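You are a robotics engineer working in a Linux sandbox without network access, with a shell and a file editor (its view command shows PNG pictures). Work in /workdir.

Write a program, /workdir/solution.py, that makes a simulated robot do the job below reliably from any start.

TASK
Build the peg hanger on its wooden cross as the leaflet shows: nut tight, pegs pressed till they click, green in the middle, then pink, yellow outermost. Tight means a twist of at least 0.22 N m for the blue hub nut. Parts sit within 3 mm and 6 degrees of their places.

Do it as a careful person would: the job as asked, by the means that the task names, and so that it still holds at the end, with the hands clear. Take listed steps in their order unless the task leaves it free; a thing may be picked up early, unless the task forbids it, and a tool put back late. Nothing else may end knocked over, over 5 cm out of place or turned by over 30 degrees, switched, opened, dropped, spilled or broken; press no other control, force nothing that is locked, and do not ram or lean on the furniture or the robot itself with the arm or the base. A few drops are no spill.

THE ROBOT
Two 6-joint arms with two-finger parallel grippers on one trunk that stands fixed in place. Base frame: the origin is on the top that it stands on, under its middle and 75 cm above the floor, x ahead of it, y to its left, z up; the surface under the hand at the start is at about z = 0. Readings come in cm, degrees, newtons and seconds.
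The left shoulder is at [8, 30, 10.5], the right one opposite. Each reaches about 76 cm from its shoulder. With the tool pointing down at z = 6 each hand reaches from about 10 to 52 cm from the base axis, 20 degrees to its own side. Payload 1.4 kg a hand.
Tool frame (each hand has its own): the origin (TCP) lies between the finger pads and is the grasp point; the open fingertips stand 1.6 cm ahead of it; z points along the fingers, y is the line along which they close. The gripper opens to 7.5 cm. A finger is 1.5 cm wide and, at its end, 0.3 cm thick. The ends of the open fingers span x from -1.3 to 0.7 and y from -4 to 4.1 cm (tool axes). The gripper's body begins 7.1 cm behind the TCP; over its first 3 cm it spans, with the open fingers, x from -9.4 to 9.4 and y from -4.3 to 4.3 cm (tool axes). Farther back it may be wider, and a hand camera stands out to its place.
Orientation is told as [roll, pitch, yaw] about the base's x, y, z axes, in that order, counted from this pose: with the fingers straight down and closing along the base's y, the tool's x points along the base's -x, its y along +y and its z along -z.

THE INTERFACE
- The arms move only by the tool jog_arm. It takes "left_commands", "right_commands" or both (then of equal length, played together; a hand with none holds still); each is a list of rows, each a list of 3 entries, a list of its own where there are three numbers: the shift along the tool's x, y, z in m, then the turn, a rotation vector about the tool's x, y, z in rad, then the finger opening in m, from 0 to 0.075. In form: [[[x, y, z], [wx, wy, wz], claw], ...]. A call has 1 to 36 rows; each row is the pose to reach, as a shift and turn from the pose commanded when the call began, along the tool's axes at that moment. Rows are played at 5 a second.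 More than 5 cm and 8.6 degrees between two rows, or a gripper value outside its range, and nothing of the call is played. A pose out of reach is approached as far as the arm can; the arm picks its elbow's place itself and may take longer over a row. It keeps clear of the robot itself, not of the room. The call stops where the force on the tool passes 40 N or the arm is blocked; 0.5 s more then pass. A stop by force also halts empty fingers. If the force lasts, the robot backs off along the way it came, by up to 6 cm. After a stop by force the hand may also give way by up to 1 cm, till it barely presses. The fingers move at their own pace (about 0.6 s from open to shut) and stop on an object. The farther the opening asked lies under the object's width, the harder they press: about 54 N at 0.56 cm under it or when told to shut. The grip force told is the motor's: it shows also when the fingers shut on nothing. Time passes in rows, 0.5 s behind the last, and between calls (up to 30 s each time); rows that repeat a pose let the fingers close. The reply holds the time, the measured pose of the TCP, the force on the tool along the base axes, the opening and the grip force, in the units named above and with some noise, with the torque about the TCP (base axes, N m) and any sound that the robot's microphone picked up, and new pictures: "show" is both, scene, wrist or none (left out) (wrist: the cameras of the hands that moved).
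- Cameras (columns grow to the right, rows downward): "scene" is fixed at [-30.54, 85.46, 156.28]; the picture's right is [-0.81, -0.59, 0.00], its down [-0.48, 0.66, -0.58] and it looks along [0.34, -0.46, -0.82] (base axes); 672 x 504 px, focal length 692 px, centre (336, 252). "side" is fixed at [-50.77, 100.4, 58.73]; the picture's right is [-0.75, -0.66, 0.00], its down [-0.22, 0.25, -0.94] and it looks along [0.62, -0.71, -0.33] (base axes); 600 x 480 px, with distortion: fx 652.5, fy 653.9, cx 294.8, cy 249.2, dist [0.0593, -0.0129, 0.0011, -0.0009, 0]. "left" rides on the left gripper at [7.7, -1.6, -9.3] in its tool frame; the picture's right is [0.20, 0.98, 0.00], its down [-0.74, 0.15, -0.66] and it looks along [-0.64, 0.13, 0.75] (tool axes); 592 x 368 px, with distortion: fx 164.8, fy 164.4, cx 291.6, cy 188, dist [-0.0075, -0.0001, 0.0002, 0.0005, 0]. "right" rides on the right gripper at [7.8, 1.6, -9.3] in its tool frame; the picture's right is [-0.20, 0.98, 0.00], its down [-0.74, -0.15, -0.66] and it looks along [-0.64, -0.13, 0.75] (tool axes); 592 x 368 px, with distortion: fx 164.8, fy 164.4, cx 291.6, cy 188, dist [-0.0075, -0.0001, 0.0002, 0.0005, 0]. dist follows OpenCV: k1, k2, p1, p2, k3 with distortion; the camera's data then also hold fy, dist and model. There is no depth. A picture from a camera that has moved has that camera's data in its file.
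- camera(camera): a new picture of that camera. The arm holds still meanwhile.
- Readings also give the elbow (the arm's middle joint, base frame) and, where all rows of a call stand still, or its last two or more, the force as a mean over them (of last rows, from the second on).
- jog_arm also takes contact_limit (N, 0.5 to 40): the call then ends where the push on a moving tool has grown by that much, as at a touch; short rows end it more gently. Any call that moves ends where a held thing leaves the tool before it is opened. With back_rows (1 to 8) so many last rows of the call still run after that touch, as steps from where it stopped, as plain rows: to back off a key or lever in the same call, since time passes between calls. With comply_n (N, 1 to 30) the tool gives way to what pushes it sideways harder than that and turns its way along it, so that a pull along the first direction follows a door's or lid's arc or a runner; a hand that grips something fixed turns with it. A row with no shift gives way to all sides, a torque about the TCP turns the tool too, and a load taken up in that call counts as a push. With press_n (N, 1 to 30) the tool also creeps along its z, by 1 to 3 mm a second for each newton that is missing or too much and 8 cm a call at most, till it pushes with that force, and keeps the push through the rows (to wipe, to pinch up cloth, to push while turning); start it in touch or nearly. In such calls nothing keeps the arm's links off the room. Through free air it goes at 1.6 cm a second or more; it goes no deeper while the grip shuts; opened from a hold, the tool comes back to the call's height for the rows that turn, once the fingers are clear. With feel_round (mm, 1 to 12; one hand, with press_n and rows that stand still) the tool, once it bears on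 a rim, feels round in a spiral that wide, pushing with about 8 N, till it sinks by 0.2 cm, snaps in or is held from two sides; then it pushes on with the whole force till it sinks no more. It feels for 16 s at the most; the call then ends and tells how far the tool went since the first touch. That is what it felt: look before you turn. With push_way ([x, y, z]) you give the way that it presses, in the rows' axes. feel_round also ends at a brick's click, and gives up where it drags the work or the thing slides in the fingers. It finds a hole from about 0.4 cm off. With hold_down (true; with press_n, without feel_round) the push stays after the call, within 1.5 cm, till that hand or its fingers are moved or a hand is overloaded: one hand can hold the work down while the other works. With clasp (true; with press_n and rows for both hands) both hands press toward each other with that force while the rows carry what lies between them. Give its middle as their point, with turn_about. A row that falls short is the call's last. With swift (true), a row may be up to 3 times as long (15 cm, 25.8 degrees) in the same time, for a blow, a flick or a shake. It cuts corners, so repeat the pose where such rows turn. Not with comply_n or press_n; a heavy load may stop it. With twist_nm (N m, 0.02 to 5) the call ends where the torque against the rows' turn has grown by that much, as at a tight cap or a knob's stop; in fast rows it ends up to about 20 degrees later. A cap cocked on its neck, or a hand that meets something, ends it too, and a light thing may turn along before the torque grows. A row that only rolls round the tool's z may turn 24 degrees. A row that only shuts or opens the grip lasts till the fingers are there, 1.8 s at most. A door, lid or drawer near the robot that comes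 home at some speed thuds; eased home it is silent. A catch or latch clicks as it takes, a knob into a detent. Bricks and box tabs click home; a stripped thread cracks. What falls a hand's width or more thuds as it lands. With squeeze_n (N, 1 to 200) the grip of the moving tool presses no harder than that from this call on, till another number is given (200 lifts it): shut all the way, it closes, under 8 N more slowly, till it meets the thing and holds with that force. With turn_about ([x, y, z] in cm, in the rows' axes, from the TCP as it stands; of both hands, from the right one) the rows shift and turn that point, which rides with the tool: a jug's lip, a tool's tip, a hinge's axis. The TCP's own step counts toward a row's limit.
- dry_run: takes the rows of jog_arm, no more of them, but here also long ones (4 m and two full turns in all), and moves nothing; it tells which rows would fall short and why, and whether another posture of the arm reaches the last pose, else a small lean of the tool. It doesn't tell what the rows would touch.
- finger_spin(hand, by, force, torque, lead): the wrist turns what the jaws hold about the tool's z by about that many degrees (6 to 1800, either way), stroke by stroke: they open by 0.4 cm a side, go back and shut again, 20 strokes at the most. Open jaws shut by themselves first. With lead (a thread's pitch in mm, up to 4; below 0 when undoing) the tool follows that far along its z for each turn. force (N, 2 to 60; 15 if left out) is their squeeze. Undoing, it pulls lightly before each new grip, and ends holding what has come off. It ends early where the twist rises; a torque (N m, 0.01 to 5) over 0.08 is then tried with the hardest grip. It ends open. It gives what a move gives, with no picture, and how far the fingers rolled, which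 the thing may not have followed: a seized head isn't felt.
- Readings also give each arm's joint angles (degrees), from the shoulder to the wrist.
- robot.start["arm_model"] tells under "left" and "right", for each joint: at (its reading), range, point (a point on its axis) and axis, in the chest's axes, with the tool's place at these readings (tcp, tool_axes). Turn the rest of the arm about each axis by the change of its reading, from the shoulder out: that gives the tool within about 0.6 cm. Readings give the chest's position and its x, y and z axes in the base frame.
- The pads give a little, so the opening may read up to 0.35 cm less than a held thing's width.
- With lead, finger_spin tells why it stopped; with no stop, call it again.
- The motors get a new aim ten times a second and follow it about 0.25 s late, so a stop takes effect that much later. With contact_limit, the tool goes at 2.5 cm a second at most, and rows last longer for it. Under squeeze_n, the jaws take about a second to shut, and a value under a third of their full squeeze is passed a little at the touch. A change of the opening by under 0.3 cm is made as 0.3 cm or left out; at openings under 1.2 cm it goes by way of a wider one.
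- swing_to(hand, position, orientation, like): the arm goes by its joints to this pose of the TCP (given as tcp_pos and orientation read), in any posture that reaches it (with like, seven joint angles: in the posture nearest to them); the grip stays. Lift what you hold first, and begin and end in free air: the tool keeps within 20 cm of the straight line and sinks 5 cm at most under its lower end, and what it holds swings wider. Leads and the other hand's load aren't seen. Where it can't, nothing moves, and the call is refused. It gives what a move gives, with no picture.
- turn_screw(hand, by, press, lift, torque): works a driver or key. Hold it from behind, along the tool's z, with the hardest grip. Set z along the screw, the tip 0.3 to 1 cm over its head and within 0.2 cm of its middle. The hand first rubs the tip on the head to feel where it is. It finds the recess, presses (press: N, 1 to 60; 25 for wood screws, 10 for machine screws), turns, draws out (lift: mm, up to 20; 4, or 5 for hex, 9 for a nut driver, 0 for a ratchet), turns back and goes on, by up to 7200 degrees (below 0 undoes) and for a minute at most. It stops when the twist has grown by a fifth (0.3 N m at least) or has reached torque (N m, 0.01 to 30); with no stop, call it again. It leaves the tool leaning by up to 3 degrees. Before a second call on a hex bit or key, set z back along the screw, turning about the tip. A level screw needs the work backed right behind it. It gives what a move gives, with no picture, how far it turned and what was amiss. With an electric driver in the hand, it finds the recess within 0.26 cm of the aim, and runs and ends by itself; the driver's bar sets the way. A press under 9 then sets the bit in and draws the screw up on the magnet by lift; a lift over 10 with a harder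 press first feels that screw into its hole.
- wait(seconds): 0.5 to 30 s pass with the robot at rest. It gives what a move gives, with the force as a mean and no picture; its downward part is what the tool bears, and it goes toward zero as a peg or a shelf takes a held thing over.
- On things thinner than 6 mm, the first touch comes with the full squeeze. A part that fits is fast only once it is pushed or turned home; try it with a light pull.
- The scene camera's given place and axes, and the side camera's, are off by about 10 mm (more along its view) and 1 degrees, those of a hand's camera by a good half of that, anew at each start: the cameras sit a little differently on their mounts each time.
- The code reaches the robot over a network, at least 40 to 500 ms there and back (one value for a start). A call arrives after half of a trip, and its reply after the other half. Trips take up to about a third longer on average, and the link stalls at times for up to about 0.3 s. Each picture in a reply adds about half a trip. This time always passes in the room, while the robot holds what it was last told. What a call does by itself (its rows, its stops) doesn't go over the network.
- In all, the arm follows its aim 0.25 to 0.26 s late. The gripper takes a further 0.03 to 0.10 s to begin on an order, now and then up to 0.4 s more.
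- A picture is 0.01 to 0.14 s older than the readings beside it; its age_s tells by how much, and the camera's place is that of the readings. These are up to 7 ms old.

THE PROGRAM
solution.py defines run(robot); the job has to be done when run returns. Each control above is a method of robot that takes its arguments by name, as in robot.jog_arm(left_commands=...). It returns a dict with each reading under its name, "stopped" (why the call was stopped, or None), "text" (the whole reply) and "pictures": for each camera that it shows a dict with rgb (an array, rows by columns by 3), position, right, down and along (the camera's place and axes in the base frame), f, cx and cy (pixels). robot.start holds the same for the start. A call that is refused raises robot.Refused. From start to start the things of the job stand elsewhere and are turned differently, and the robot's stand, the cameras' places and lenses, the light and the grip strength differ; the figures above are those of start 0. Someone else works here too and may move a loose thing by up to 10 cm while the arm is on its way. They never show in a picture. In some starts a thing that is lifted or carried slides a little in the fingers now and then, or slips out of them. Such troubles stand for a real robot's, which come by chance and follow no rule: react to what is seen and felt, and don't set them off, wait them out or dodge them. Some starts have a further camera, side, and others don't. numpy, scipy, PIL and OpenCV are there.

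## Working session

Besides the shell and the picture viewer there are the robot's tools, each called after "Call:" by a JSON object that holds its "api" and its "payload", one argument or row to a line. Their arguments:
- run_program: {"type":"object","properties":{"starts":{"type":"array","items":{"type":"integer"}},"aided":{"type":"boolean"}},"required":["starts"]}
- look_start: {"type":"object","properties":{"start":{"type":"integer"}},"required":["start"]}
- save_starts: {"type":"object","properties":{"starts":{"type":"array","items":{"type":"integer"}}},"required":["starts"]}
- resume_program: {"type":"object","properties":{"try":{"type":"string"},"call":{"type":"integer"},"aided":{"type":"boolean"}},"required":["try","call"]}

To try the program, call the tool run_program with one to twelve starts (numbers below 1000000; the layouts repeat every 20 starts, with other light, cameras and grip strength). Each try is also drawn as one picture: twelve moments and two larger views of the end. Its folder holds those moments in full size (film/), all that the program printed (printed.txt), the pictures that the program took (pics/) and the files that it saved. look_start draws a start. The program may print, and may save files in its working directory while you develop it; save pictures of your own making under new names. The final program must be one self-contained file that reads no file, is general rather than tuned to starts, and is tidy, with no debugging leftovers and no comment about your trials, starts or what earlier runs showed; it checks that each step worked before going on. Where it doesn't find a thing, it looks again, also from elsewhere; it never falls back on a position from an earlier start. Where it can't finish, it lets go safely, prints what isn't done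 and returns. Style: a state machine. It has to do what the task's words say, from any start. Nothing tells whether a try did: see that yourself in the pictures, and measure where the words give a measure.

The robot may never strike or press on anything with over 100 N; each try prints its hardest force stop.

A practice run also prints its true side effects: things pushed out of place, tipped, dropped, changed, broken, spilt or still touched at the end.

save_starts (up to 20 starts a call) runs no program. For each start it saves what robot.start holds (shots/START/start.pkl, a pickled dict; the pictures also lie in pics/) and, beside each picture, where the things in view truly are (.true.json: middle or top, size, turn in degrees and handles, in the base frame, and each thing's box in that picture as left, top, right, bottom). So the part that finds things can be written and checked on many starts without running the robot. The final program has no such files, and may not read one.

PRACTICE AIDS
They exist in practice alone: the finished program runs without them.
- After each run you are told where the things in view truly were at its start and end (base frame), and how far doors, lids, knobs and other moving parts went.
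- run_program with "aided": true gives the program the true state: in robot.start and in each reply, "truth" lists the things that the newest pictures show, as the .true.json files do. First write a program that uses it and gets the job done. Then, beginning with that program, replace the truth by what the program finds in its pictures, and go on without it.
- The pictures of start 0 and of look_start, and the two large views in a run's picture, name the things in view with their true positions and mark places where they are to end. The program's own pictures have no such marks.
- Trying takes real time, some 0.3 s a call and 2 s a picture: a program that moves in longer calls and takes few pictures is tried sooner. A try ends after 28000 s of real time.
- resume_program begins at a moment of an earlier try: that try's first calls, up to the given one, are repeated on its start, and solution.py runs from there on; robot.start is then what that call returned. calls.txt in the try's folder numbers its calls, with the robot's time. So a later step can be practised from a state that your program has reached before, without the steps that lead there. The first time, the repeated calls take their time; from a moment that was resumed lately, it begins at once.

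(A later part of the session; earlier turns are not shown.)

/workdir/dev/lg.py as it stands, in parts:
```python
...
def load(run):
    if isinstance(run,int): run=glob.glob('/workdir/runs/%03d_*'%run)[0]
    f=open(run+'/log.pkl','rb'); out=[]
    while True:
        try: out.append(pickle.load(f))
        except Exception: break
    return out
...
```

```bash
cd /workdir && cat dev/build.py dev/log.py dev/xlib.py dev/e5.py dev/mock.py dev/dv.py dev/lg.py
```

```text
"""build.py EXP [run call]: src + log + experiment -> solution.py"""
import sys,glob,pickle,base64
sys.path.insert(0,'/workdir/dev'); import lg
s=''
for f in sorted(glob.glob('/workdir/src/*.py')): s+=open(f).read().rstrip()+'\n\n\n'
st=None
if len(sys.argv)>2:
    n=int(sys.argv[3]); rd=None
    for name,kw,r in lg.load(int(sys.argv[2])):
        if r is not None and 'left_tcp_pos' in r: rd={k:v for k,v in r.items() if k!='pictures'}
        if name=='state' and kw[0]==n: st=base64.b64encode(pickle.dumps((*kw,rd))).decode(); break
    assert st
s+='_STATE=%r\n'%st+open('/workdir/dev/log.py').read()+open(sys.argv[1]).read().replace("exec(open('/workdir/dev/xlib.py').read())",open('/workdir/dev/xlib.py').read())
open('/workdir/solution.py','w').write(s); compile(s,'solution.py','exec')
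class _Log:
    """development only: records every call and reply"""
    def __init__(s,robot):
        s._r=robot; s.start=robot.start; s.Refused=robot.Refused; s.n=0; s.cell=None; s.truth={}; s.fresh=[]
        import pickle; s._p=pickle; s._f=open('log.pkl','wb'); s._p.dump(('start',{},robot.start),s._f); s._t(robot.start)
    def _t(s,r):
        if r.get('truth'): s.fresh=r['truth']
    def note(s,kind,data):
        s._p.dump((kind,data,None),s._f); s._f.flush()
    def __getattr__(s,name):
        f=getattr(s._r,name)
        def call(**kw):
            if s.cell is not None: s.note('state',(s.n,_dump(s.cell)))
            r=f(**kw); s.n+=1; s._t(r)
            s._p.dump((name,kw,r),s._f); s._f.flush()
            return r
        return call
def _dump(cell):
    ix=lambda p:None if p is None else cell.parts.index(p)
    return dict(parts=[{**vars(p),'kind':p.kind.colour} for p in cell.parts],
      hands=[{**{k:v for k,v in vars(h).items() if k not in('cell','shot')},'part':ix(h.part),'calibration':None if h.calibration is None else dict(vars(h.calibration))} for h in cell.hands])
def _restore(cell,st):
    K={WHITE:ARM_KIND,BLUE:NUT_KIND,**PEG_KINDS}; cell.parts=[]
    for d in st['parts']:
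        p=Part(K[d['kind']],d['place']); vars(p).update({**d,'kind':K[d['kind']]}); cell.parts.append(p)
    cell.hands=[]
    for d in st['hands']:
        h=Hand.__new__(Hand); vars(h).update(d); h.cell=cell; h.shot=None; cell.hands.append(h)
        h.part=None if d['part'] is None else cell.parts[d['part']]
        if d['calibration'] is not None:
            h.calibration=Calibration.__new__(Calibration); vars(h.calibration).update(d['calibration'])
def _note(cell,kind,hand,picture,fit):
    cell.robot.note('look',(cell.robot.n,hand.side,picture.pose,picture.balance,_dump(cell)))
    b=to_twist(hand.bias)
    print('   look',cell.robot.n,hand.side,'sup %.2f hits %d sur %.1f'%(fit.support,fit.hits,fit.surprise),fit.twist[:3].round(2),np.degrees(fit.twist[3:]).round(1),'' if picture.located else 'NOT LOCATED')
Cell.note=_note
np.set_printoptions(precision=2,suppress=True,linewidth=170)
def _cell(robot):
    robot=_Log(robot)
    if _STATE is None: cell=Cell(robot)
    else:
        import base64,pickle
        cell=Cell.__new__(Cell); cell.robot=robot; cell.readings=robot.start
        n,st,rd=pickle.loads(base64.b64decode(_STATE)); _restore(cell,st); robot.n=n
        if 'left_tcp_pos' not in robot.start: cell.readings=rd
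    robot.cell=cell
    return cell
def tw(a):
    x=to_twist(a); return '%s %s'%(x[:3].round(2),np.degrees(x[3:]).round(1))
def boot(cell):
    pics=[Picture(cell.readings['pictures'][c]) for c in ('left','right','scene')]
    guess=board_guesses(pics)[0]
    for h in cell.hands: h.calibration=Calibration(inverse(guess)@h.shoulder,h.joints())
    shots=[h.shot for h in cell.hands]
    for h in cell.hands: h.find_mount()
    for h in cell.hands:
        h.opening=1.3; h.travel(h.viewpoint(np.array([0,9. if h.side=='left' else -9.,8]),8,room=4),show=True)
        shot=h.shot; m=h.mount; print(h.find_mount(),tw(inverse(m)@h.mount)); h.shot=shot
        h.look(lost=True)
        h.opening=7.5; h.travel(h.viewpoint(np.array([0,25. if h.side=='left' else -25.,2]),12),show=True); h.look()
def from_truth(cell,truth,hub):
    for x in truth:
        if 'size' not in x: continue
        c=np.array(x['centre'])-hub; n=x['name']
        if 'arm' in n:
            R=rot(EZ,x['yaw']); p=Part(ARM_KIND,pose(c,R)@pose((-4.75,0,-1)))
        elif 'nut' in n: p=Part(NUT_KIND,pose(c-(0,0,1.5)))
        elif 'peg' in n and c[1]<-10: p=Part(PEG_KINDS[{'g':GREEN,'p':PINK,'y':YELLOW}[n[0]]],pose(c-(0,0,3.1),rot(EZ,x['yaw'])))
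        else: continue
        if not any(q.kind is p.kind and gap(q.place,p.place)[0]<1 for q in cell.parts): cell.parts.append(p)
HUBXY=np.array([35,4,0])
def truth_of(cell,part,place):
    c=apply(place,{WHITE:(4.75,0,1),BLUE:(0,0,1.5)}.get(part.kind.colour,(0,0,3.1)))
    T=[x for x in cell.robot.fresh if part.kind.name.split()[0] in x['name'] and 'size' in x]
    if not T: return 'no truth'
    x=min(T,key=lambda x:np.linalg.norm(x['centre']-HUBXY-c))
    return 'truth %s yaw %s tilt %s | est %s yaw %.1f tilt %.1f'%(x['centre']-HUBXY,x['yaw'],x['tilt'],c,heading(place[:,0]),angle(place[:3,2],EZ))
def st(h,tag,target=None):
    r=h.cell.readings
    print('  ',tag,h.cell.robot.n,'t',r['time'],'' if target is None else 'err %s ang %.1f'%(h.tool()[:3,3]-target[:3,3],gap(h.tool(),target)[1]),'F',h.reading('contact_force'),'M',h.reading('torque'),'w',h.reading('width'),h.reading('gripper_force'),(r['stopped'] or '')[:60],
      [l for l in r['text'].split('\n') if not l.startswith(('left_','right_','chest','time','left joints','right joints','stopped in'))])
def remeasure(cell,h,part,cm=0.5,deg=6):
    pic=h.look(); f=cell.measure(part,[pic],spread(cm,deg),reaches=(12,7,4,2.5)); print('   part sup %.2f hits %d'%(f.support,f.hits),tw(inverse(part.place)@f.place),truth_of(cell,part,f.place))
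    if f.support>0.5: part.place=f.place
def inhand(cell,h,two=False):
    pic=h.look(); pics=[pic]+([cell.other(h).look()] if two else [])
    part=h.part; part.place=h.held()
    f=cell.measure(part,pics,spread((0.15,0.07 if two else 0.04,0.15),(0.5,1.5,0.5)),frame=pic.tool); print('   inhand%d sup %.2f hits %d'%(len(pics),f.support,f.hits),f.twist[:3],np.degrees(f.twist[3:]),truth_of(cell,part,f.place))
    if f.support>0.5: h.grip=inverse(pic.tool)@f.place
def take(cell,h,part,seats,lift):
    cost,grasp,width,seat=cell.plans(h,part,seats,lift)[0]
    print('TAKE',part.kind.name,h.side,'cost %.1f'%cost,'grasp',grasp[:3,3],grasp[:3,2],'seat',seat[:3,3])
    h.opening=min(width+2.2,7.5)
    h.travel(shifted(part.place@grasp,part.kind.hover*EZ),show=True); remeasure(cell,h,part)
    cost,grasp,width,seat=cell.plans(h,part,[seat],lift)[0]
    T=part.place@grasp
    h.glide(shifted(T,0.6*part.kind.hover*EZ)); st(h,'over',shifted(T,0.6*part.kind.hover*EZ))
    h.glide(shifted(T,0.5*EZ),step=1.0,contact_limit=12); st(h,'near',shifted(T,0.5*EZ))
    h.glide(T,show=True,hold=1); st(h,'at',T); remeasure(cell,h,part,0.1,1.5)
    h.fingers(0); st(h,'shut',T)
    g=inverse(h.tool())@part.place
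    ideal=inverse(grasp); x=to_twist(g@grasp); print('   grip offset',tw(g@grasp)); x[[1,3,5]]=0
    h.part,h.grip=part,from_twist(x)@ideal
    h.glide(shifted(h.tool(),1.5*EZ),step=0.5); st(h,'lift1')
    h.glide(shifted(T,part.kind.hover*EZ)); st(h,'lift2')
    return seat
def hover(cell,h,seat,lift,low):
    T=seat@inverse(h.grip)
    h.travel(shifted(T,lift*EZ),show=True); st(h,'hover',shifted(T,lift*EZ)); inhand(cell,h,True)
    T=seat@inverse(h.grip)
    for z in ((lift+low)/2,low+0.15,low):
        h.glide(shifted(T,z*EZ),step=0.5,show=z==low); st(h,'down %.1f'%z,shifted(T,z*EZ))
    inhand(cell,h,True); print('      part',h.held()[:3,3]-seat[:3,3])
    return seat@inverse(h.grip)
def release(cell,h,seat,rise=3):
    part=h.part; part.place=h.held(); h.fingers(h.reading('width')+1.4); h.part=None; part.seat=seat; st(h,'open')
    up=shifted(h.tool(),rise*EZ)
    if leeway(h.calibration.joints(up))<0: h.play(np.linspace(h.joints(),h.joints()-np.eye(6)[1]*rise*1.4,5)[1:],show=True,hold=1)
    else: h.glide(up,show=True,hold=1)
    remeasure(cell,h,part,0.2,3)
ARM_SEATS=[q@pose((PIN_RADIUS,0,HUB_TOP)) for q in QUARTERS]

def watch(cell,h,spot):
    sg=1 if h.side=='right' else -1; C=[]
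    for az in range(70,150,10):
      for d in (24,27,30,34):
        for el in (12,20,28):
          for off in (45,-45):
            for tilt in (0,15,30):
                cam=spot+d*rot(EZ,-sg*az)@rot(EY,-el)@EX
                Rm=rot(EZ,180-sg*az+off)@rot(EY,-tilt)@TOOL_DOWN
                C.append((d/4+abs(az-115)/20+el/10+tilt/20,pose(cam-Rm@h.mount[:3,3],Rm)))
    T=np.array([c[1] for c in sorted(C,key=lambda c:c[0])]); q=h.calibration.joints(T); ok=leeway(q)>5; T,q=T[ok],q[ok]
    good=(h.clearance(q,cell.obstacles(),0)>2.5)&(np.linalg.norm((h.balls(q,0)[0]-spot)[...,:2],axis=2).min(1)>19)
    if gap(h.tool(),T[good.argmax()])[0]<3: return
    h.opening=0; h.travel(T[good.argmax()],show=True); print('watch',T[good.argmax()][:3,3],good.sum()); h.look()
exec(open('/workdir/dev/xlib.py').read())
def off(h,seat): return h.held()[:3,3]-seat[:3,3]
STIFF=np.array([80,80,80,10,10,10.])
def leaning(h,point,force):
    F=h.calibration.frames(h.joints())
    return np.degrees(np.array([(F[k][:3,:3]@JOINT_AXES[k])@np.cross(point-F[k][:3,3],force)/100 for k in range(6)])/STIFF)
def push_steps(h,seat,forces,until=None):
    q0=h.joints(); T0=h.tool(); lean=leaning(h,h.held()[:3,3],-EZ); aim=chain(q0)[-1]; f0=0
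    for f in list(forces)+[0]:
        if until and f and until(): continue
        n=int(abs(f-f0)/4)+1
        P=chain(np.array([q0+lean*s for s in list(np.linspace(f0,f,n+1)[1:])+[f,f]]))[-1]
        h.jog([to_twist(inverse(aim)@p) for p in P]); aim=P[-1]; f0=f
        F=h.calibration.frames(h.joints()); r=h.cell.readings
        tau=np.array([(F[k][:3,:3]@JOINT_AXES[k])@(np.array(h.reading('torque'))+np.cross(F[6][:3,3]-F[k][:3,3],h.reading('contact_force'))/100) for k in range(6)])
        h.cell.robot.note('push',(f,q0+lean*f,h.joints(),tau))
        st(h,'push %d'%f,T0); print('      part',off(h,seat),'dq',q0+lean*f-h.joints(),'tau',tau)
        if 'snap' in r['text']: h.snapped=True
def nut_truth(cell): return [(x['name'][-3:],x['centre'],x['yaw']) for x in cell.robot.fresh if 'hub' in x['name']]
def spin(cell,L,nut):
    G=pinch((0,0,1.25),0,-15,(0,0,1.1)); c=nut.place[:3,3].copy()
    ys=-np.arange(0,720,4.); T=np.array([pose(c,rot(EZ,y))@G for y in ys]); ok=leeway(L.calibration.joints(T))>3
    ok&=np.r_[True,np.abs(np.diff(L.calibration.joints(T)[:,5]))<20]
    lab,n=ndimage.label(ok); best=np.argmax(np.bincount(lab)[1:])+1; ys=ys[lab==best]; print('stroke',ys[0],ys[-1])
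    ys=ys[::2]; z=c[2]; total=0
    L.opening=4.6; L.travel(shifted(pose(c,rot(EZ,ys[0]))@G,1*EZ))
    fine=False
    for i in range(12):
        A=pose((*c[:2],z),rot(EZ,ys[0]))@G
        L.glide(A,show=True); st(L,'at',A); remeasure(cell,L,nut,(0.1,0.1,0.2),0.3); print(nut_truth(cell))
        L.fingers(0,squeeze_n=200 if fine else 12); st(L,'shut',A)
        if not fine:
            T=np.array([pose((*c[:2],z-0.25*(ys[0]-y)/360),rot(EZ,y))@G for y in ys[1:]])
            done=L.play(L.calibration.joints(T@inverse(L.bias)),twist_nm=0.12,show=True); st(L,'turn',T[-1]); print(nut_truth(cell))
            turned=(heading(A[:3,1])-heading(L.tool()[:3,1]))%360; total+=turned; z-=0.25*turned/360; print('turned',turned,total,'z',z)
            fine=abs(L.reading('torque')[2])>0.12
        if fine:
            L.fingers(0,squeeze_n=200); nut.place[2,3]=z
            for k in range(40):
                ax=L.tool()[:3,:3].T@-EZ; p=apply(inverse(L.tool()),(*c[:2],z+1.25))
                X=pose(p)@pose(turn=rot(ax,3))@pose(-p)
                if L.joints()[5]>112: break
                L.jog([to_twist(X)]*3,show=k%2==1); st(L,'fine yaw %.1f'%heading(L.tool()[:3,1]))
                if k%2: print(nut_truth(cell))
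                if abs(L.reading('torque')[2])>0.65 or 'heard' in cell.readings['text']:
                    L.jog([to_twist(inverse(X))]*2); st(L,'back'); L.fingers(4.6,show=True); st(L,'open'); print(nut_truth(cell)); return
        L.fingers(4.6); nut.place[2,3]=z
        y=heading(L.tool()[:3,1])-heading(G[:3,1]); y=ys[0]-(ys[0]-y)%360 if (ys[0]-y)%360<300 else ys[0]
        L.play(L.calibration.joints(np.array([pose((*c[:2],z+0.3),rot(EZ,v))@G for v in np.linspace(y,ys[0],int((ys[0]-y)/20)+2)[1:]])),swift=True,hold=1)
def run(robot):
    cell=_cell(robot); L,R=cell.hands
    HUBXY[:2]=[x['centre'][:2] for x in robot.start['truth'] if x['name']=='blue hanger hub'][0]
    from_truth(cell,robot.start['truth'],HUBXY)
    boot(cell)
    SP=np.array([0,0,10.]); watch(cell,R,SP)
    free=list(ARM_SEATS); full=tuple(HUBXY[:2])==(35,4)
    for k in range(4 if full else 0):
        arms=[p for p in cell.parts if p.kind is ARM_KIND and p.seat is None]
        opts=[(pl[0][0],i) for i,p in enumerate(arms) for pl in [cell.plans(L,p,free[:1],2.5)] if pl]
        part=arms[min(opts)[1]]
        seat=take(cell,L,part,free[:1],2.5); free=free[1:]
        T=hover(cell,L,seat,2.5,1.25)
        L.glide(shifted(T,-0.2*EZ),step=0.3); st(L,'put',T); print('      part',off(L,seat))
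        push_steps(L,seat,[5,10] if k else [5,10,15,20])
        inhand(cell,L,True)
        release(cell,L,seat)
    nut=[p for p in cell.parts if p.kind is NUT_KIND][0]
    seat=take(cell,L,nut,[pose((0,0,9.5))],2.8)
    T=hover(cell,L,seat,2.8,1.5)
    L.glide(shifted(T,0.6*EZ),step=0.2,show=True); st(L,'put',T); inhand(cell,L,True); print('      part',off(L,seat))
    nut.place=L.held(); L.fingers(5.0); L.part=None; nut.place=pose((0,0,nut.place[2,3])); L.glide(shifted(L.tool(),1*EZ))
    spin(cell,L,nut)
    L.glide(shifted(L.tool(),2*EZ))
    if not full: return
    L.opening=5.5; L.fingers(5.5)
    pics=[]
    for roll,spot in ((0,(0,0,10)),(80,(0,0,10)),(-80,(0,0,10))):
        L.travel(L.viewpoint(np.array(spot,float),8,roll),show=True); pics.append(L.look())
    pics.append(R.look())
    for p in cell.parts:
        if p.kind is ARM_KIND:
            f=cell.measure(p,pics,spread((0.15,0.15,0.02),(0.3,0.2,4)),place=p.seat,reaches=(14,8,4,2.5)); p.place=f.place; print('arm %.2f'%f.support,truth_of(cell,p,p.place))
    f=cell.measure(nut,pics,spread((0.15,0.15,0.3),0.3),place=pose((0,0,9.5))); nut.place=f.place; print('nut %.2f'%f.support,truth_of(cell,nut,nut.place))
    arms=[p for p in cell.parts if p.kind is ARM_KIND]
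    jobs=[(GREEN,pose(apply(nut.place,(0,0,NUT_TOP)),rot(EZ,90)))]+[(c,a.place@pose((ARM_STUDS[c],0,BAR))) for c in (PINK,YELLOW) for a in arms]
    for n,(c,seat) in enumerate(jobs):
        opts=[(pl[0][0]+(h is L)*0.7,i,j) for j,h in enumerate(cell.hands) for i,p in enumerate(cell.parts) if p.kind.colour==c and p.seat is None for pl in [cell.plans(h,p,[seat],1.8)] if pl]
        if not opts: print('NO PLAN',c,seat[:3,3]); continue
        _,i,j=min(opts); h,part=cell.hands[j],cell.parts[i]; o=cell.other(h)
        if h is L: R.opening=0; R.travel(pose((-8,-48,16),rot(EZ,0)@rot(EY,-10)@TOOL_DOWN))
        else: watch(cell,L,SP)
        seat=take(cell,h,part,[seat],1.8)
        if h is L: L.travel(shifted(seat@inverse(L.grip),1.8*EZ)); watch(cell,R,SP)
        T=hover(cell,h,seat,1.8,1.1)
        h.glide(shifted(T,-0.2*EZ),step=0.3); st(h,'put',T); inhand(cell,h,True); print('      part',off(h,seat))
        h.snapped=False
        push_steps(h,seat,[5,10,14,18,22,26,30],lambda:h.snapped)
        inhand(cell,h,True)
        release(cell,h,seat,rise=4.5)
        up=shifted(h.tool(),1.5*EZ)
        if leeway(h.calibration.joints(up))>0: h.glide(up)
"""kinematic stand-in for the robot: mock.py START (runs solution.py in /tmp/mock)"""
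import sys,os,pickle,json,time
os.makedirs('/tmp/mock',exist_ok=True)
exec(compile(open('/workdir/solution.py').read(),'/workdir/solution.py','exec'))
HUB={0:(35,4),1:(30,9),2:(30,4),3:(35,9),4:(30,-1),5:(35,9),6:(30,-6),7:(35,-1),8:(35,4),9:(30,14),10:(35,4),11:(35,4),12:(35,14),13:(35,14),14:(30,4),15:(30,-6),16:(35,4),17:(35,4),18:(30,-1),19:(35,4)}
class Mock:
    class Refused(Exception): pass
    def __init__(s,k):
        s.start=pickle.load(open(f'/workdir/shots/{k}/start.pkl','rb')); s.hub=pose((*HUB[k],0)); s.t=0
        seen={}
        for c in ['scene','left','right']:
            for x in json.load(open(f'/workdir/shots/{k}/pics/000_{c}.true.json'))['things']:
                if 'size' in x: seen[(x['name'],tuple(x['centre']))]=x
        s.start['truth']=list(seen.values()); s.parts=[]
        for x in seen.values():
            c=np.array(x['centre'])-s.hub[:3,3]; n=x['name']
            if 'arm' in n: s.parts.append([ARM,pose(c,rot(EZ,x['yaw']))@pose((-4.75,0,-1)),1.2,(4,0,.6)])
            elif 'nut' in n: s.parts.append([NUT,pose(c-(0,0,1.5)),3.4,(0,0,1)])
            elif 'peg' in n and c[1]<-10 and c[2]<5: s.parts.append([PEGS[{'g':GREEN,'p':PINK,'y':YELLOW}[n[0]]],pose(c-(0,0,3.1),rot(EZ,x['yaw'])),1.3,(0,0,4.5)])
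        s.T={};s.w={};s.mount={};s.held={};s.sh={}
        for c in('left','right'):
            s.T[c]=pose(s.start[c+'_tcp_pos'],Rotation.from_euler('xyz',s.start[c+'_orientation'],degrees=True).as_matrix()@TOOL_DOWN); s.w[c]=7.5
            s.mount[c]=inverse(s.T[c])@Picture(s.start['pictures'][c]).told; s.held[c]=None; s.sh[c]=pose((6,30 if c=='left' else -30,10.5))
        for c in('left','right'): s.start['pictures'][c]=s.pic(c)
    def pic(s,c):
        d=dict(s.start['pictures'][c]); d['dist']=None; p=Picture(d); p.pose=inverse(s.hub)@s.T[c]@s.mount[c]
        B=[(BOARD,pose()),(ROOM,pose())]+[tuple(q[:2]) for q in s.parts]+[(gripper_shape(s.w[h]),inverse(s.hub)@s.T[h]) for h in s.T]
        px=np.stack(np.meshgrid(np.arange(592.),np.arange(368.)),-1).reshape(-1,2)
        col=np.concatenate([p.render(B,px[i:i+20000])[1] for i in range(0,len(px),20000)])
        m=np.vstack([COLOUR_MEAN,[0.05,-0.07,4.45]]); rgb=np.exp(np.c_[m[:,0],0*m[:,0],m[:,1]]); rgb=rgb/rgb.mean(1,keepdims=True)*np.exp(m[:,2:])-6
        d['rgb']=cv2.GaussianBlur(rgb[col].reshape(368,592,3),None,0.7).clip(0,255).astype(np.uint8); return d
    def reply(s,show=(),text=''):
        r={k:v for k,v in s.start.items() if k not in('pictures','arm_model','truth')}; r.update(time=round(s.t,1),text=text,stopped=None,pictures={c:s.pic(c) for c in show})
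        for c in s.T:
            r[c+'_tcp_pos']=s.T[c][:3,3].round(2).tolist(); r[c+'_orientation']=Rotation.from_matrix(s.T[c][:3,:3]@TOOL_DOWN).as_euler('xyz',degrees=True).round(1).tolist(); r[c+'_width']=s.w[c]; r[c+'_gripper_force']=54*(s.held[c] is not None)
        return r
    def camera(s,camera): return dict(stopped=None,text='',pictures={camera:s.pic(camera)})
    def jog_arm(s,show='none',**kw):
        moved=[]; text=''
        for c in s.T:
            rows=kw.get(c+'_commands')
            if not rows: continue
            moved.append(c); T0=last=s.T[c]; assert len(rows)<=36
            for d,w,o in rows:
                T=T0@from_twist(np.r_[np.array(d)*100,w]); g=gap(last,T); last=T
                if g[0]>5*(1+2*kw.get('swift',0)) or g[1]>8.6*(1+2*kw.get('swift',0)): raise s.Refused(str(g))
                if leeway(joints_for(inverse(s.sh[c])@T))<-1: text='out of reach'; print('OUT OF REACH',joints_for(inverse(s.sh[c])@T)); break
                s.T[c]=T; s.t+=0.2; tool=inverse(s.hub)@T
                if s.held[c] is not None:
                    s.held[c][0][1]=tool@s.held[c][1]
                    if o*100>s.held[c][0][2]: s.held[c]=None
                elif o==0:
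                    for q in s.parts:
                        if np.linalg.norm(apply(q[1],q[3])-apply(tool,(0,0,.8)))<2.5: s.held[c]=(q,inverse(tool)@q[1])
                s.w[c]=s.held[c][0][2] if s.held[c] else o*100
        s.t+=0.6
        return s.reply(moved if show=='wrist' else (),text)
if __name__=='__main__':
    os.chdir('/tmp/mock'); t=time.time(); m=Mock(int(sys.argv[1])); run(m); print('robot s',m.t,'real',time.time()-t)
import glob,sys,pickle,json
sys.path.insert(0,'/workdir/dev'); sys.path.insert(0,'/workdir')
for _f in sorted(glob.glob('/workdir/src/*.py')):
    exec(compile(open(_f).read(),_f,'exec'))
import lg
np.set_printoptions(precision=2,suppress=True,linewidth=170)
def draw(pic,bodies,which=None,k=2,reach=0,gain=1.3,box=None):
    im=cv2.resize((pic.rgb[...,::-1]*gain).clip(0,255).astype(np.uint8),None,fx=k,fy=k,interpolation=cv2.INTER_CUBIC)
    for i in (range(len(bodies)) if which is None else which):
        ids,px,n,a,b=pic.outline(bodies,i,2)
        for p in px: cv2.circle(im,tuple(int(round(((v+.5)*k-.5)*8)) for v in p),5,(0,0,255),-1,cv2.LINE_AA,3)
        if reach:
            ids,px,n,w=pic.match(bodies,i,reach)
            for p in px[w>0]: cv2.circle(im,tuple(int(round(((v+.5)*k-.5)*8)) for v in p),6,(0,255,0),-1,cv2.LINE_AA,3)
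    if box: im=im[int(box[1]*k):int(box[3]*k),int(box[0]*k):int(box[2]*k)]
    return np.ascontiguousarray(im[::-1,::-1]) if pic.size[1]==368 else im
def sheet(ims,cols,path='/workdir/v/a.png'):
    h=max(i.shape[0] for i in ims); w=max(i.shape[1] for i in ims)
    ims=[cv2.copyMakeBorder(i,0,h-i.shape[0],0,w-i.shape[1],0) for i in ims]
    while len(ims)%cols: ims.append(ims[0]*0)
    cv2.imwrite(path,np.vstack([np.hstack(ims[i:i+cols]) for i in range(0,len(ims),cols)]))
def tool_read(rd,side):
    return pose(rd[side+'_tcp_pos'],Rotation.from_euler('xyz',rd[side+'_orientation'],degrees=True).as_matrix()@TOOL_DOWN)
_STATE=None
exec(open('/workdir/dev/log.py').read())
def looks(run):
    """{call: (cell, hand, picture)} of a logged run"""
    out={}; raw={}; rd=None; log=lg.load(run)
    for name,kw,r in log:
        if r is not None:
            if 'left_tcp_pos' in r: rd=r
            raw.update(r.get('pictures') or {}); truth=r.get('truth')
        elif name=='look':
            n,side,P,bal,st=kw; cell=Cell.__new__(Cell); cell.readings=rd; _restore(cell,st); cell.truth=truth
            h=cell.hands[side=='right']; p=Picture(raw[side],bal); p.pose=P; p.tool=h.tool(); p.hands=cell.grippers(); p.raw=raw[side]
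            out[n if n not in out else n+0.5]=(cell,h,p)
    return out
def allbodies(cell): return cell.bodies()+[b for h in cell.hands for b in h.bodies(h.tool())]
import pickle,glob
def load(run):
    if isinstance(run,int): run=glob.glob('/workdir/runs/%03d_*'%run)[0]
    f=open(run+'/log.pkl','rb'); out=[]
    while True:
        try: out.append(pickle.load(f))
        except Exception: break
    return out
def shots(log,cams=('left','right')):
    """(call index, cam, picture, last readings)"""
    out=[]; rd=None; n=-1
    for name,kw,r in log:
        if r is None: continue
        n+=1
        if 'left_tcp_pos' in r: rd=r
        for c,p in (r.get('pictures') or {}).items():
            if c in cams: out.append((n,c,p,rd))
    return out
```

View /workdir/start0/pics/000_scene.png

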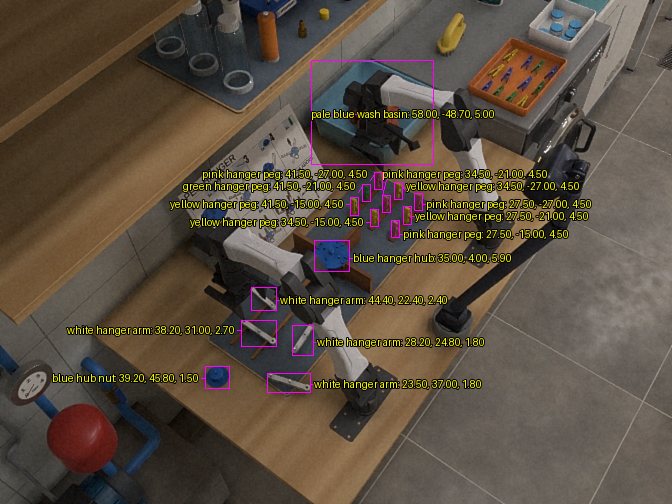

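View /workdir/start0/pics/000_left.png

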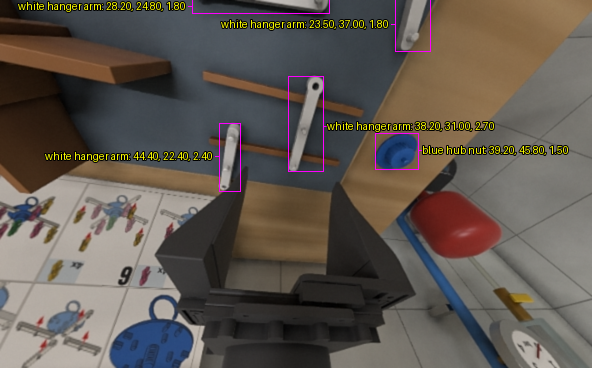

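```bash
cd /workdir && ls runs/ runs/008_start0 && grep -nE "stroke|turn |turned|fine|shut|open|back|'hub'|'nut'" runs/008_start9/printed.txt | cut -c1-260 | head -90
```

```text
runs/:
002_start0
003_start0
004_start0
005_start0
006_start0
007_start0
008_start0
008_start7
008_start9

runs/008_start0:
calls.txt
film
film.png
log.pkl
pics
printed.txt
solution.py
15:   shut 9 t 25.7 err [ 0.06 -0.01 -0.11] ang 0.3 F [-0.9, -0.2, 1.8] M [0.01, -0.02, -0.02] w 3.27 57.1  []
35:stroke -288.0 -504.0
39:[('nut', [30.0, 14.1, 12.0], 172.0), ('hub', [30.0, 14.1, 5.9], -89.0)]
40:   shut 24 t 47.0 err [-0.02 -0.11  0.02] ang 0.5 F [-0.3, 0.6, 1.8] M [0.01, -0.01, 0.01] w 3.3 14.1  []
41:Traceback (most recent call last):
56:Traceback (most recent call last):
```

```bash
cd /workdir && grep -nE "stroke|turn |turned|fine|back|'hub'|'nut'" runs/008_start0/printed.txt | cut -c1-250 | tail -32; python - <<'E'
import json
for k in (0,4,15):
    seen={}
    for c in ['scene','left','right']:
        for x in json.load(open(f'/workdir/shots/{k}/pics/000_{c}.true.json'))['things']:
            seen[(x['name'],str(x.get('centre')))]=x
    for x in seen.values():
        if k==0 or 'arm' in x['name']: print(k,{a:b for a,b in x.items() if a!='box'})
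E
```

```text
228:[('nut', [35.0, 3.9, 11.5], -159.0), ('hub', [35.0, 3.9, 5.9], -93.0)]
229:turned 176.20782164809683 880.4274980710477 z 9.974434317437618
233:[('nut', [35.0, 3.9, 11.5], -159.0), ('hub', [35.0, 3.9, 5.9], -93.0)]
235:   turn 150 t 290.0 err [-0.01  0.03 -0.08] ang 0.5 F [-3.6, 1.8, -2.3] M [-0.06, -0.12, 0.08] w 3.35 14.0  []
236:[('nut', [35.0, 3.9, 11.4], 25.0), ('hub', [35.0, 3.9, 5.9], -93.0)]
237:turned 176.30324076113203 1056.7307388321797 z 9.852001511353498
241:[('nut', [35.0, 3.9, 11.4], 25.0), ('hub', [35.0, 3.9, 5.9], -93.0)]
243:   turn 157 t 304.9 err [-0.19 -0.1  -0.05] ang 0.5 F [-4.2, 0.9, 0.0] M [-0.01, 0.0, 0.04] w 3.32 9.1  []
244:[('nut', [35.0, 3.9, 11.3], -151.0), ('hub', [35.0, 3.9, 5.9], -93.0)]
245:turned 175.92597800468474 1232.6567168368645 z 9.729830693294689
249:[('nut', [35.0, 3.9, 11.3], -150.0), ('hub', [35.0, 3.9, 5.9], -93.0)]
251:   turn 164 t 319.6 err [-0.12 -0.09 -0.02] ang 0.2 F [-4.2, 2.1, 0.4] M [-0.1, -0.03, 0.03] w 3.27 14.8  []
252:[('nut', [35.0, 3.9, 11.2], 34.0), ('hub', [35.0, 3.9, 5.9], -93.0)]
253:turned 176.20922029129153 1408.865937128156 z 9.607463179203513
257:[('nut', [35.0, 3.9, 11.2], 34.0), ('hub', [35.0, 3.9, 5.9], -93.0)]
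259:   turn 171 t 334.4 err [-0.05 -0.01 -0.03] ang 0.3 F [-4.4, 2.1, 0.3] M [-0.05, -0.13, 0.08] w 3.27 10.8  []
260:[('nut', [35.0, 3.9, 11.1], -143.0), ('hub', [35.0, 3.9, 5.9], -93.0)]
261:turned 176.26501242752542 1585.1309495556814 z 9.485056920573287
265:[('nut', [35.0, 3.9, 11.1], -136.0), ('hub', [35.0, 3.9, 5.9], -93.0)]
267:   turn 178 t 348.7 err [-0.14 -0.11  0.03] ang 0.5 F [0.5, -0.3, 1.6] M [-0.1, -0.12, 0.09] w 3.35 13.0  []
268:[('nut', [35.0, 3.9, 11.0], 47.0), ('hub', [35.0, 3.9, 5.9], -93.0)]
269:turned 176.40411966282272 1761.535069218504 z 9.362554059696327
273:[('nut', [35.0, 3.9, 11.0], 59.0), ('hub', [35.0, 3.9, 5.9], -93.0)]
275:   turn 185 t 365.0 err [-0.07 -0.01  0.05] ang 0.4 F [-3.6, 1.2, -0.1] M [0.06, -0.07, 0.06] w 3.29 8.4  []
276:[('nut', [35.0, 3.9, 10.9], -116.0), ('hub', [35.0, 3.9, 5.9], -93.0)]
277:turned 175.95543921175093 1937.490508430255 z 9.240362782465944
281:[('nut', [35.0, 3.9, 10.9], -79.0), ('hub', [35.0, 3.9, 5.9], -93.0)]
283:   turn 192 t 380.5 err [-0.19 -0.18  0.14] ang 18.3 F [1.9, -0.4, 1.5] M [0.02, -0.02, -0.08] w 3.35 11.3 stopped in row 4 (left hand): the torque grew by the amount  []
284:[('nut', [35.0, 3.9, 10.9], 131.0), ('hub', [35.0, 3.9, 5.9], -89.0)]
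285:turned 157.6776249173246 2095.1681333475794 z 9.130864431828913
564:Traceback (most recent call last):
575:    return self.play(self.calibration.joints(tools @ inverse(self.bias)), **options)
0 {'name': 'white hanger arm', 'centre': [23.5, 37.0, 1.8], 'size': [11.1, 1.6, 2.0], 'yaw': 17.0, 'tilt': 0, 'foot_top_z': [0.8, 2.8]}
0 {'name': 'white hanger arm', 'centre': [44.4, 22.4, 2.4], 'size': [11.1, 1.6, 2.0], 'yaw': 170.0, 'tilt': 8, 'foot_top_z': [0.6, 4.2]}
0 {'name': 'white hanger arm', 'centre': [38.2, 31.0, 2.7], 'size': [11.1, 1.6, 2.0], 'yaw': 0.0, 'tilt': 0, 'foot_top_z': [1.7, 3.7]}
0 {'name': 'white hanger arm', 'centre': [28.2, 24.8, 1.8], 'size': [11.1, 1.6, 2.0], 'yaw': 97.0, 'tilt': 0, 'foot_top_z': [0.8, 2.8]}
0 {'name': 'blue hub nut', 'centre': [39.2, 45.8, 1.5], 'size': [5.8, 5.8, 3.0], 'yaw': -36.0, 'tilt': 0, 'foot_top_z': [0.0, 3.0]}
0 {'name': 'green hanger peg', 'centre': [41.5, -21.0, 4.5], 'size': [2.1, 1.3, 6.2], 'yaw': -90.0, 'tilt': 0, 'foot_top_z': [1.4, 7.6]}
0 {'name': 'pink hanger peg', 'centre': [27.5, -15.0, 4.5], 'size': [2.1, 1.3, 6.2], 'yaw': -90.0, 'tilt': 0, 'foot_top_z': [1.4, 7.6]}
0 {'name': 'pink hanger peg', 'centre': [27.5, -27.0, 4.5], 'size': [2.1, 1.3, 6.2], 'yaw': -90.0, 'tilt': 0, 'foot_top_z': [1.4, 7.6]}
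0 {'name': 'pink hanger peg', 'centre': [34.5, -21.0, 4.5], 'size': [2.1, 1.3, 6.2], 'yaw': -90.0, 'tilt': 0, 'foot_top_z': [1.4, 7.6]}
0 {'name': 'pink hanger peg', 'centre': [41.5, -27.0, 4.5], 'size': [2.1, 1.3, 6.2], 'yaw': -90.0, 'tilt': 0, 'foot_top_z': [1.4, 7.6]}
0 {'name': 'yellow hanger peg', 'centre': [27.5, -21.0, 4.5], 'size': [2.1, 1.3, 6.2], 'yaw': -90.0, 'tilt': 0, 'foot_top_z': [1.4, 7.6]}
0 {'name': 'yellow hanger peg', 'centre': [34.5, -15.0, 4.5], 'size': [2.1, 1.3, 6.2], 'yaw': -90.0, 'tilt': 0, 'foot_top_z': [1.4, 7.6]}
0 {'name': 'yellow hanger peg', 'centre': [34.5, -27.0, 4.5], 'size': [2.1, 1.3, 6.2], 'yaw': -90.0, 'tilt': 0, 'foot_top_z': [1.4, 7.6]}
0 {'name': 'yellow hanger peg', 'centre': [41.5, -15.0, 4.5], 'size': [2.1, 1.3, 6.2], 'yaw': -90.0, 'tilt': 0, 'foot_top_z': [1.4, 7.6]}
0 {'name': 'blue hanger hub', 'centre': [35.0, 4.0, 5.9], 'size': [9.2, 9.2, 9.4], 'yaw': -90.0, 'tilt': 0, 'foot_top_z': [1.2, 10.6]}
0 {'name': 'pale blue wash basin', 'centre': [58.0, -48.7, 5.0], 'size': [30.0, 29.0, 10.0], 'yaw': -90.0, 'tilt': 0, 'foot_top_z': [0.0, 10.0]}
4 {'name': 'white hanger arm', 'centre': [33.2, 17.0, 2.7], 'size': [11.1, 1.6, 2.0], 'yaw': 0.0, 'tilt': 0, 'foot_top_z': [1.7, 3.7]}
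4 {'name': 'white hanger arm', 'centre': [14.5, 31.1, 0.7], 'size': [11.1, 1.6, 2.0], 'yaw': 92.0, 'tilt': 90, 'foot_top_z': [-0.2, 1.6]}
4 {'name': 'white hanger arm', 'centre': [33.2, 26.0, 2.7], 'size': [11.1, 1.6, 2.0], 'yaw': 0.0, 'tilt': 0, 'foot_top_z': [1.7, 3.7]}
4 {'name': 'white hanger arm', 'centre': [33.0, 34.5, 1.8], 'size': [11.1, 1.6, 2.0], 'yaw': 12.0, 'tilt': 0, 'foot_top_z': [0.8, 2.8]}
15 {'name': 'white hanger arm', 'centre': [33.2, 12.0, 2.7], 'size': [11.1, 1.6, 2.0], 'yaw': 0.0, 'tilt': 0, 'foot_top_z': [1.7, 3.7]}
15 {'name': 'white hanger arm', 'centre': [35.4, 27.6, 1.4], 'size': [11.1, 1.6, 2.0], 'yaw': -88.0, 'tilt': 90, 'foot_top_z': [0.6, 2.1]}
15 {'name': 'white hanger arm', 'centre': [20.0, 28.5, 1.8], 'size': [11.1, 1.6, 2.0], 'yaw': 112.0, 'tilt': 0, 'foot_top_z': [0.8, 2.8]}
15 {'name': 'white hanger arm', 'centre': [15.4, 14.2, 1.6], 'size': [11.1, 1.6, 2.0], 'yaw': -122.0, 'tilt': 10, 'foot_top_z': [-0.1, 3.2]}
```

```bash
cd /workdir && cat dev/cal.py dev/par.py | head -140; cat dev/t10.py
```

```text
exec(open('/workdir/dev/dv.py').read()); exec(open('/workdir/dev/par.py').read())
import os
S=[s for s in lg.shots(lg.load(3)) if s[0]<=39]+[s for s in lg.shots(lg.load(2))] if os.path.exists('runs/002_start0/log.pkl') else [s for s in lg.shots(lg.load(3)) if s[0]<=39]
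pics=[Picture(s[2]) for s in S]
extra=[]
for n,c in (('029','right'),('031','right'),('033','right'),('036','left'),('038','left'),('040','left'),('043','left'),('026','right')):
    d=json.load(open(f'runs/002_start0/pics/{n}_{c}.json')); d['rgb']=cv2.imread(f'runs/002_start0/pics/{n}_{c}.png')[...,::-1]
    pics.append(Picture(d)); S.append((0,c,d,{c+'_width':7.5}))
mount={c:inverse(tool_read(S[i][3],c))@pics[i].told for i,c in ((0,'right'),(1,'left'))}
dims={'b':dict(D0),'p':dict(P0),'a':dict(A0),'n':dict(N0),'f':dict(F0)}
fixed={'b':['hr','bz','br','sz','rx','rdx','pz','hz0'],'p':['top','li'],'a':['sz','L'],'n':['fr','sz','sr'],'f':['az','ax1','bx1','cx1','dx1','dz']}
rack=[(GREEN,41.5,-21),(PINK,27.5,-27),(PINK,27.5,-15),(PINK,34.5,-21),(PINK,41.5,-27),(YELLOW,27.5,-21),(YELLOW,34.5,-27),(YELLOW,34.5,-15),(YELLOW,41.5,-15)]
def armpose(c,yaw,tilt=0): return pose(c,rot(EZ,yaw)@rot(EY,tilt))@pose((-4.75,0,-1))
items=[('b',lambda d:board_solids(d),pose((35,4,0)))]+[('p',(lambda c:lambda d:peg_solids(d,c))(c),pose((x,y,1.4),rot(EZ,-90))) for c,x,y in rack]
items+=[('a',arm_solids,armpose(*a)) for a in (((23.5,37,1.8),17),((38.2,31,2.7),0),((28.2,24.8,1.8),97),((44.4,22.4,2.4),170,8))]
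items+=[('n',nut_solids,pose((39.2,45.8,0)))]
items=[list(i) for i in items]
table=(Shape([box(-5,60,-55,60,-1,0,TABLE,False)]),pose())
hand={c:np.eye(4) for c in mount}
if os.path.exists('dev/cal.pkl'):
    dims,hand,pp,ip=pickle.load(open('dev/cal.pkl','rb'))
    for p,T in zip(pics,pp): p.pose=T
    for i,T in zip(items,ip): i[2]=T
names=[(k,n) for k in dims for n in dims[k] if n not in fixed[k]]
free=[i for i,it in enumerate(items) if it[0] in 'an']
def scene(j):
    c=S[j][1]; w=S[j][3][c+'_width']
    fb=lambda d:finger_solids(d,w)
    return items+[['f',fb,pics[j].pose@inverse(mount[c])@hand[c]]]
def bodies(j,shapes): 
    sc=scene(j)
    return [(s,it[2]) for s,it in zip(shapes,sc)]+[(Shape(sc[-1][1](dims['f'])),sc[-1][2]),table]
if __name__=='__main__':
  for reach in map(float,sys.argv[1:]):
    shapes=[Shape(it[1](dims[it[0]])) for it in items]
    nd=len(names); no=6*len(free); N=nd+no+12+6*len(pics)
    H=np.eye(N)*1e-2; g=np.zeros(N); H[:nd,:nd]+=np.eye(nd)*30; H[nd:nd+no,nd:nd+no]+=np.eye(no)*np.tile([100,100,100,1e3,1e3,1e3],len(free)); st={}
    for k,c in enumerate(mount):
        o=nd+no+6*k; I=spread(0.3,0.05); H[o:o+6,o:o+6]+=I*20; g[o:o+6]+=20*I@to_twist(hand[c])
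    for j,p in enumerate(pics):
        B=bodies(j,shapes); sc=scene(j); c=S[j][1]
        if reach>9:
            tool=p.pose@inverse(mount[c]); old=p.pose; p.pose=mount[c]
            f=Fit([(p,[(B[-2][0],hand[c])])],B[:-2]+[table],inverse(tool),spread(1,4),frame=np.eye(4),reaches=(20,12,8),traced=10)
            p.pose=inverse(f.place)@mount[c]; continue
        for i,it in enumerate(sc):
            ids,px,n,w=p.match(B,i,reach,3); sh=B[i][0]
            if not len(ids): continue
            miss,slope,w=Fit._misses(it[2],np.zeros(6),p,sh.points[ids],px,n,w)
            J=np.zeros((len(ids),N)); c0=corners(it[1](dims[it[0]]))
            for a,(k,nm) in enumerate(names):
                if k==it[0]:
                    dc=(corners(it[1]({**dims[k],nm:dims[k][nm]+1e-3}))-c0)/1e-3
                    e=sh.edges[ids]; s=sh.share[ids][:,None]
                    J[:,a]=((dc[e[:,0]]*(1-s)+dc[e[:,1]]*s)*slope[:,:3]).sum(1)
            if i in free: o=nd+6*free.index(i); J[:,o:o+6]=slope
            if it[0]=='f': o=nd+no+6*list(mount).index(c); J[:,o:o+6]=slope
            else:
                o=nd+no+12+6*j
                J[:,o:o+6]=-Fit._misses(p.pose,np.zeros(6),p,apply(inverse(p.pose)@it[2],sh.points[ids]),px,n,w)[1]
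            t=w/(1+(miss/max(reach/3,0.5))**2)**1.5
            H+=J.T@(J*t[:,None]); g+=J.T@(t*miss); st.setdefault(it[0],[]).extend(miss[w>0.1])
    if reach<=9:
        x=-np.linalg.solve(H,g)
        for a,(k,nm) in enumerate(names): dims[k][nm]+=x[a]
        for a,i in enumerate(free): items[i][2]=items[i][2]@from_twist(x[nd+6*a:nd+6*a+6])
        for k,c in enumerate(mount): hand[c]=hand[c]@from_twist(x[nd+no+6*k:][:6])
        for j,p in enumerate(pics): p.pose=p.pose@from_twist(x[nd+no+12+6*j:][:6])
        print(reach,{k:(len(v),round(float(np.median(np.abs(v))),2)) for k,v in st.items()})
  pickle.dump((dims,hand,[p.pose for p in pics],[i[2] for i in items]),open('dev/cal.pkl','wb'))
  for k in dims: print(k,' '.join('%s=%.2f'%a for a in dims[k].items()))
  print({c:to_twist(h) for c,h in hand.items()})
# parametric shapes for measuring dimensions
D0=dict(bx0=-13.5,bx1=13.5,by0=-36,by1=36,br=1.0,bz=0.8,f0=4.7,f1=13.2,fw=0.5,fz=8.2,p0=3.0,p1=4.6,pw=1.0,pz=7.8,
 hr=4.6,hz0=7.8,hz1=8.2,sr=0.7,sz=10.6,rx=-0.5,rdx=7.0,rw=0.8,ry0=-33,ry1=-17,rz=1.3,l0=0.2,l1=7.2,lw=0.4,ly0=15.5,ly1=34,lz=1.7)
def board_solids(d):
    g=type('g',(),d)
    s=[prism(rounded(g.bx0,g.bx1,g.by0,g.by1,g.br),0.79,g.bz,MAT)]
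    for k in range(4):
        T=pose(turn=rot(EZ,90*k))
        s+=[moved(box(g.f0,g.f1,-g.fw,g.fw,0.8,g.fz,WOOD),T),moved(box(g.p0,g.p1,-g.pw,g.pw,0.8,g.pz,WOOD),T)]
    s+=[prism(arc(0,0,g.hr,n=40),g.hz0,g.hz1,BLUE),prism(arc(0,0,g.sr,n=12),g.hz1,g.sz,BLUE)]
    for k in (-1,0,1):
        x=g.rx+k*g.rdx; s.append(box(x-g.rw,x+g.rw,g.ry0,g.ry1,0.8,g.rz,WOOD))
    for x in (g.l0,g.l1): s.append(box(x-g.lw,x+g.lw,g.ly0,g.ly1,0.8,g.lz,WOOD))
    return s
F0=dict(ax0=-0.3,ax1=0.3,ay1=0.15,az=1.6, bx0=-0.9,bx1=0.55,by1=0.45, cx0=-2.2,cx1=0.8,cy0=0.05,cy1=1.7, dx0=-4.3,dx1=1.2,dy0=0.3,dy1=3.1,dz=-6.3)
def finger_solids(d,w):
    g=type('g',(),d)
    sec=[(g.az,g.ax0,g.ax1,0,g.ay1),(0.0,g.bx0,g.bx1,0,g.by1),(-3,g.cx0,g.cx1,g.cy0,g.cy1),(g.dz,g.dx0,g.dx1,g.dy0,g.dy1)]
    s=[]
    for sg in (1,-1):
        r=[[(x0,sg*(w/2+y0),z),(x1,sg*(w/2+y0),z),(x1,sg*(w/2+y1),z),(x0,sg*(w/2+y1),z)] for z,x0,x1,y0,y1 in sec]
        s+=[loft(r[k],r[k+1],DARK) for k in range(3)]
    s.append(box(-8,0.5,-6,6,-12,-6.3,DARK,False))
    return s
P0=dict(sr=0.6,s1=1.2,tw=0.65,hw=0.35,mw=0.8,mz=4.3,ww=0.75,wz=3.0,lw=1.05,lz=1.2,li=0.8,top=6.2)
def peg_solids(d,col):
    g=type('g',(),d)
    T=pose(turn=np.array([[1,0,0],[0,0,-1],[0,1,0.]]))
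    s=[prism(arc(0,0,g.sr,n=12),0,g.s1,col)]
    s.append(moved(prism([(-g.hw,g.top),(-g.mw,g.mz),(-g.ww,g.wz),(g.ww,g.wz),(g.mw,g.mz),(g.hw,g.top)],-g.tw,g.tw,col),T))
    for sg in (1,-1):
        s.append(moved(prism([(sg*g.ww,g.wz),(sg*g.lw,g.lz),(sg*g.li,g.lz),(0,g.wz)],-g.tw,g.tw,col),T))
    return s
P0=dict(sr=0.6,s1=1.0,tw=0.65,hw=0.45,mw=0.9,mz=4.7,ww=0.7,wz=3.4,lw=1.05,lz=1.2,li=0.8,top=6.2)
def peg_solids(d,col):
    g=type('g',(),d)
    T=pose(turn=np.array([[1,0,0],[0,0,-1],[0,1,0.]]))
    s=[prism(arc(0,0,g.sr,n=12),0,g.s1,col)]
    s.append(moved(prism([(-g.hw,g.top),(-g.mw,g.mz),(-g.ww,g.wz),(g.ww,g.wz),(g.mw,g.mz),(g.hw,g.top)],-g.tw,g.tw,col),T))
    s.append(moved(prism([(g.ww,g.wz),(g.lw,g.lz),(-g.lw,g.lz),(-g.ww,g.wz)],-g.tw,g.tw,col),T))
    return s
A0=dict(w=0.6,h=1.3,er=0.8,L=10.3,s1=4.9,s2=9.7,sr=0.28,sz=2.0)
def arm_solids(d):
    g=type('g',(),d)
    s=[prism(arc(0,0,g.er,n=16),0,g.h,WHITE),prism(np.vstack([[(0,g.w),(0,-g.w)],arc(g.L-g.w,0,g.w,-90,180,7)]),0,g.h,WHITE)]
    s+=[prism(arc(x,0,g.sr,n=8),g.h,g.sz,WHITE) for x in (g.s1,g.s2)]
    return s
N0=dict(fr=2.9,fz=0.3,br=1.7,bz=2.3,sr=0.28,sz=3.0)
def nut_solids(d):
    g=type('g',(),d)
    return [prism(arc(0,0,g.fr,n=28),0,g.fz,BLUE),prism(arc(0,0,g.br,n=20),g.fz,g.bz,BLUE),prism(arc(0,0,g.sr,n=8),g.bz,g.sz,BLUE)]
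def corners(solids): return np.vstack([np.vstack(s[:2]) for s in solids])

def finger_solids(d,w):
    g=type('g',(),d)
    sec=[(g.az,g.ax0,0.7,0,g.ay1),(0.7,g.ex0,0.7,0,g.ey1),(-0.5,g.bx0,0.7,g.by0,g.by1),(-3,g.cx0,0.75,g.cy0,g.cy1),(-5.0,g.dx0,0.8,g.dy0,g.dy1),(-6.1,-7.0,0.8,0.35,2.35)]
    s=[]
    for sg in (1,-1):
        r=[[(x0,sg*(w/2+y0),z),(x1,sg*(w/2+y0),z),(x1,sg*(w/2+y1),z),(x0,sg*(w/2+y1),z)] for z,x0,x1,y0,y1 in sec]
        s+=[loft(r[k],r[k+1],DARK,k<4) for k in range(5)]
    s.append(box(-9,0.8,-5,5,-12,-5.9,DARK,False))
    return s
exec(open('dev/dv.py').read())
X=[];Y=[]
for run in (4,5,7):
  log=lg.load(run); cmd={}; ok={}
  for name,kw,r in log:
    if r is None or 'left_tcp_pos' not in r: continue
    if name=='start':
        for s in('left','right'): cmd[s]=tool_read(r,s); ok[s]=run!=5
        continue
    for s in('left','right'):
        rows=kw.get(s+'_commands')
        if kw.get('hand')==s or (rows and (r['stopped'] or 'press_n' in kw or 'out of reach' in r['text'])): ok[s]=False
        if rows and ok[s]:
            d,w,o=rows[-1]; cmd[s]=cmd[s]@from_twist(np.r_[np.array(d)*100,w])
            sh=inverse(pose((6,30 if s=='left' else -30,10.5)))
            q=joints_for(sh@tool_read(r,s)); qc=joints_for(sh@cmd[s]); F=chain(q)
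            p=F[6][:3,3]/100; f=np.array(r[s+'_contact_force']); m=np.array(r[s+'_torque'])
            tau=[(F[k][:3,:3]@JOINT_AXES[k])@(m+np.cross(p-F[k][:3,3]/100,f)) for k in range(6)]
            X.append(np.radians(q-qc)); Y.append(tau)
X=np.array(X);Y=np.array(Y); print(len(X))
for k in range(6):
    a=np.polyfit(X[:,k],Y[:,k],1); print(k,a,np.corrcoef(X[:,k],Y[:,k])[0,1],'dq',np.degrees(X[:,k].std()),'tau',Y[:,k].std())
```

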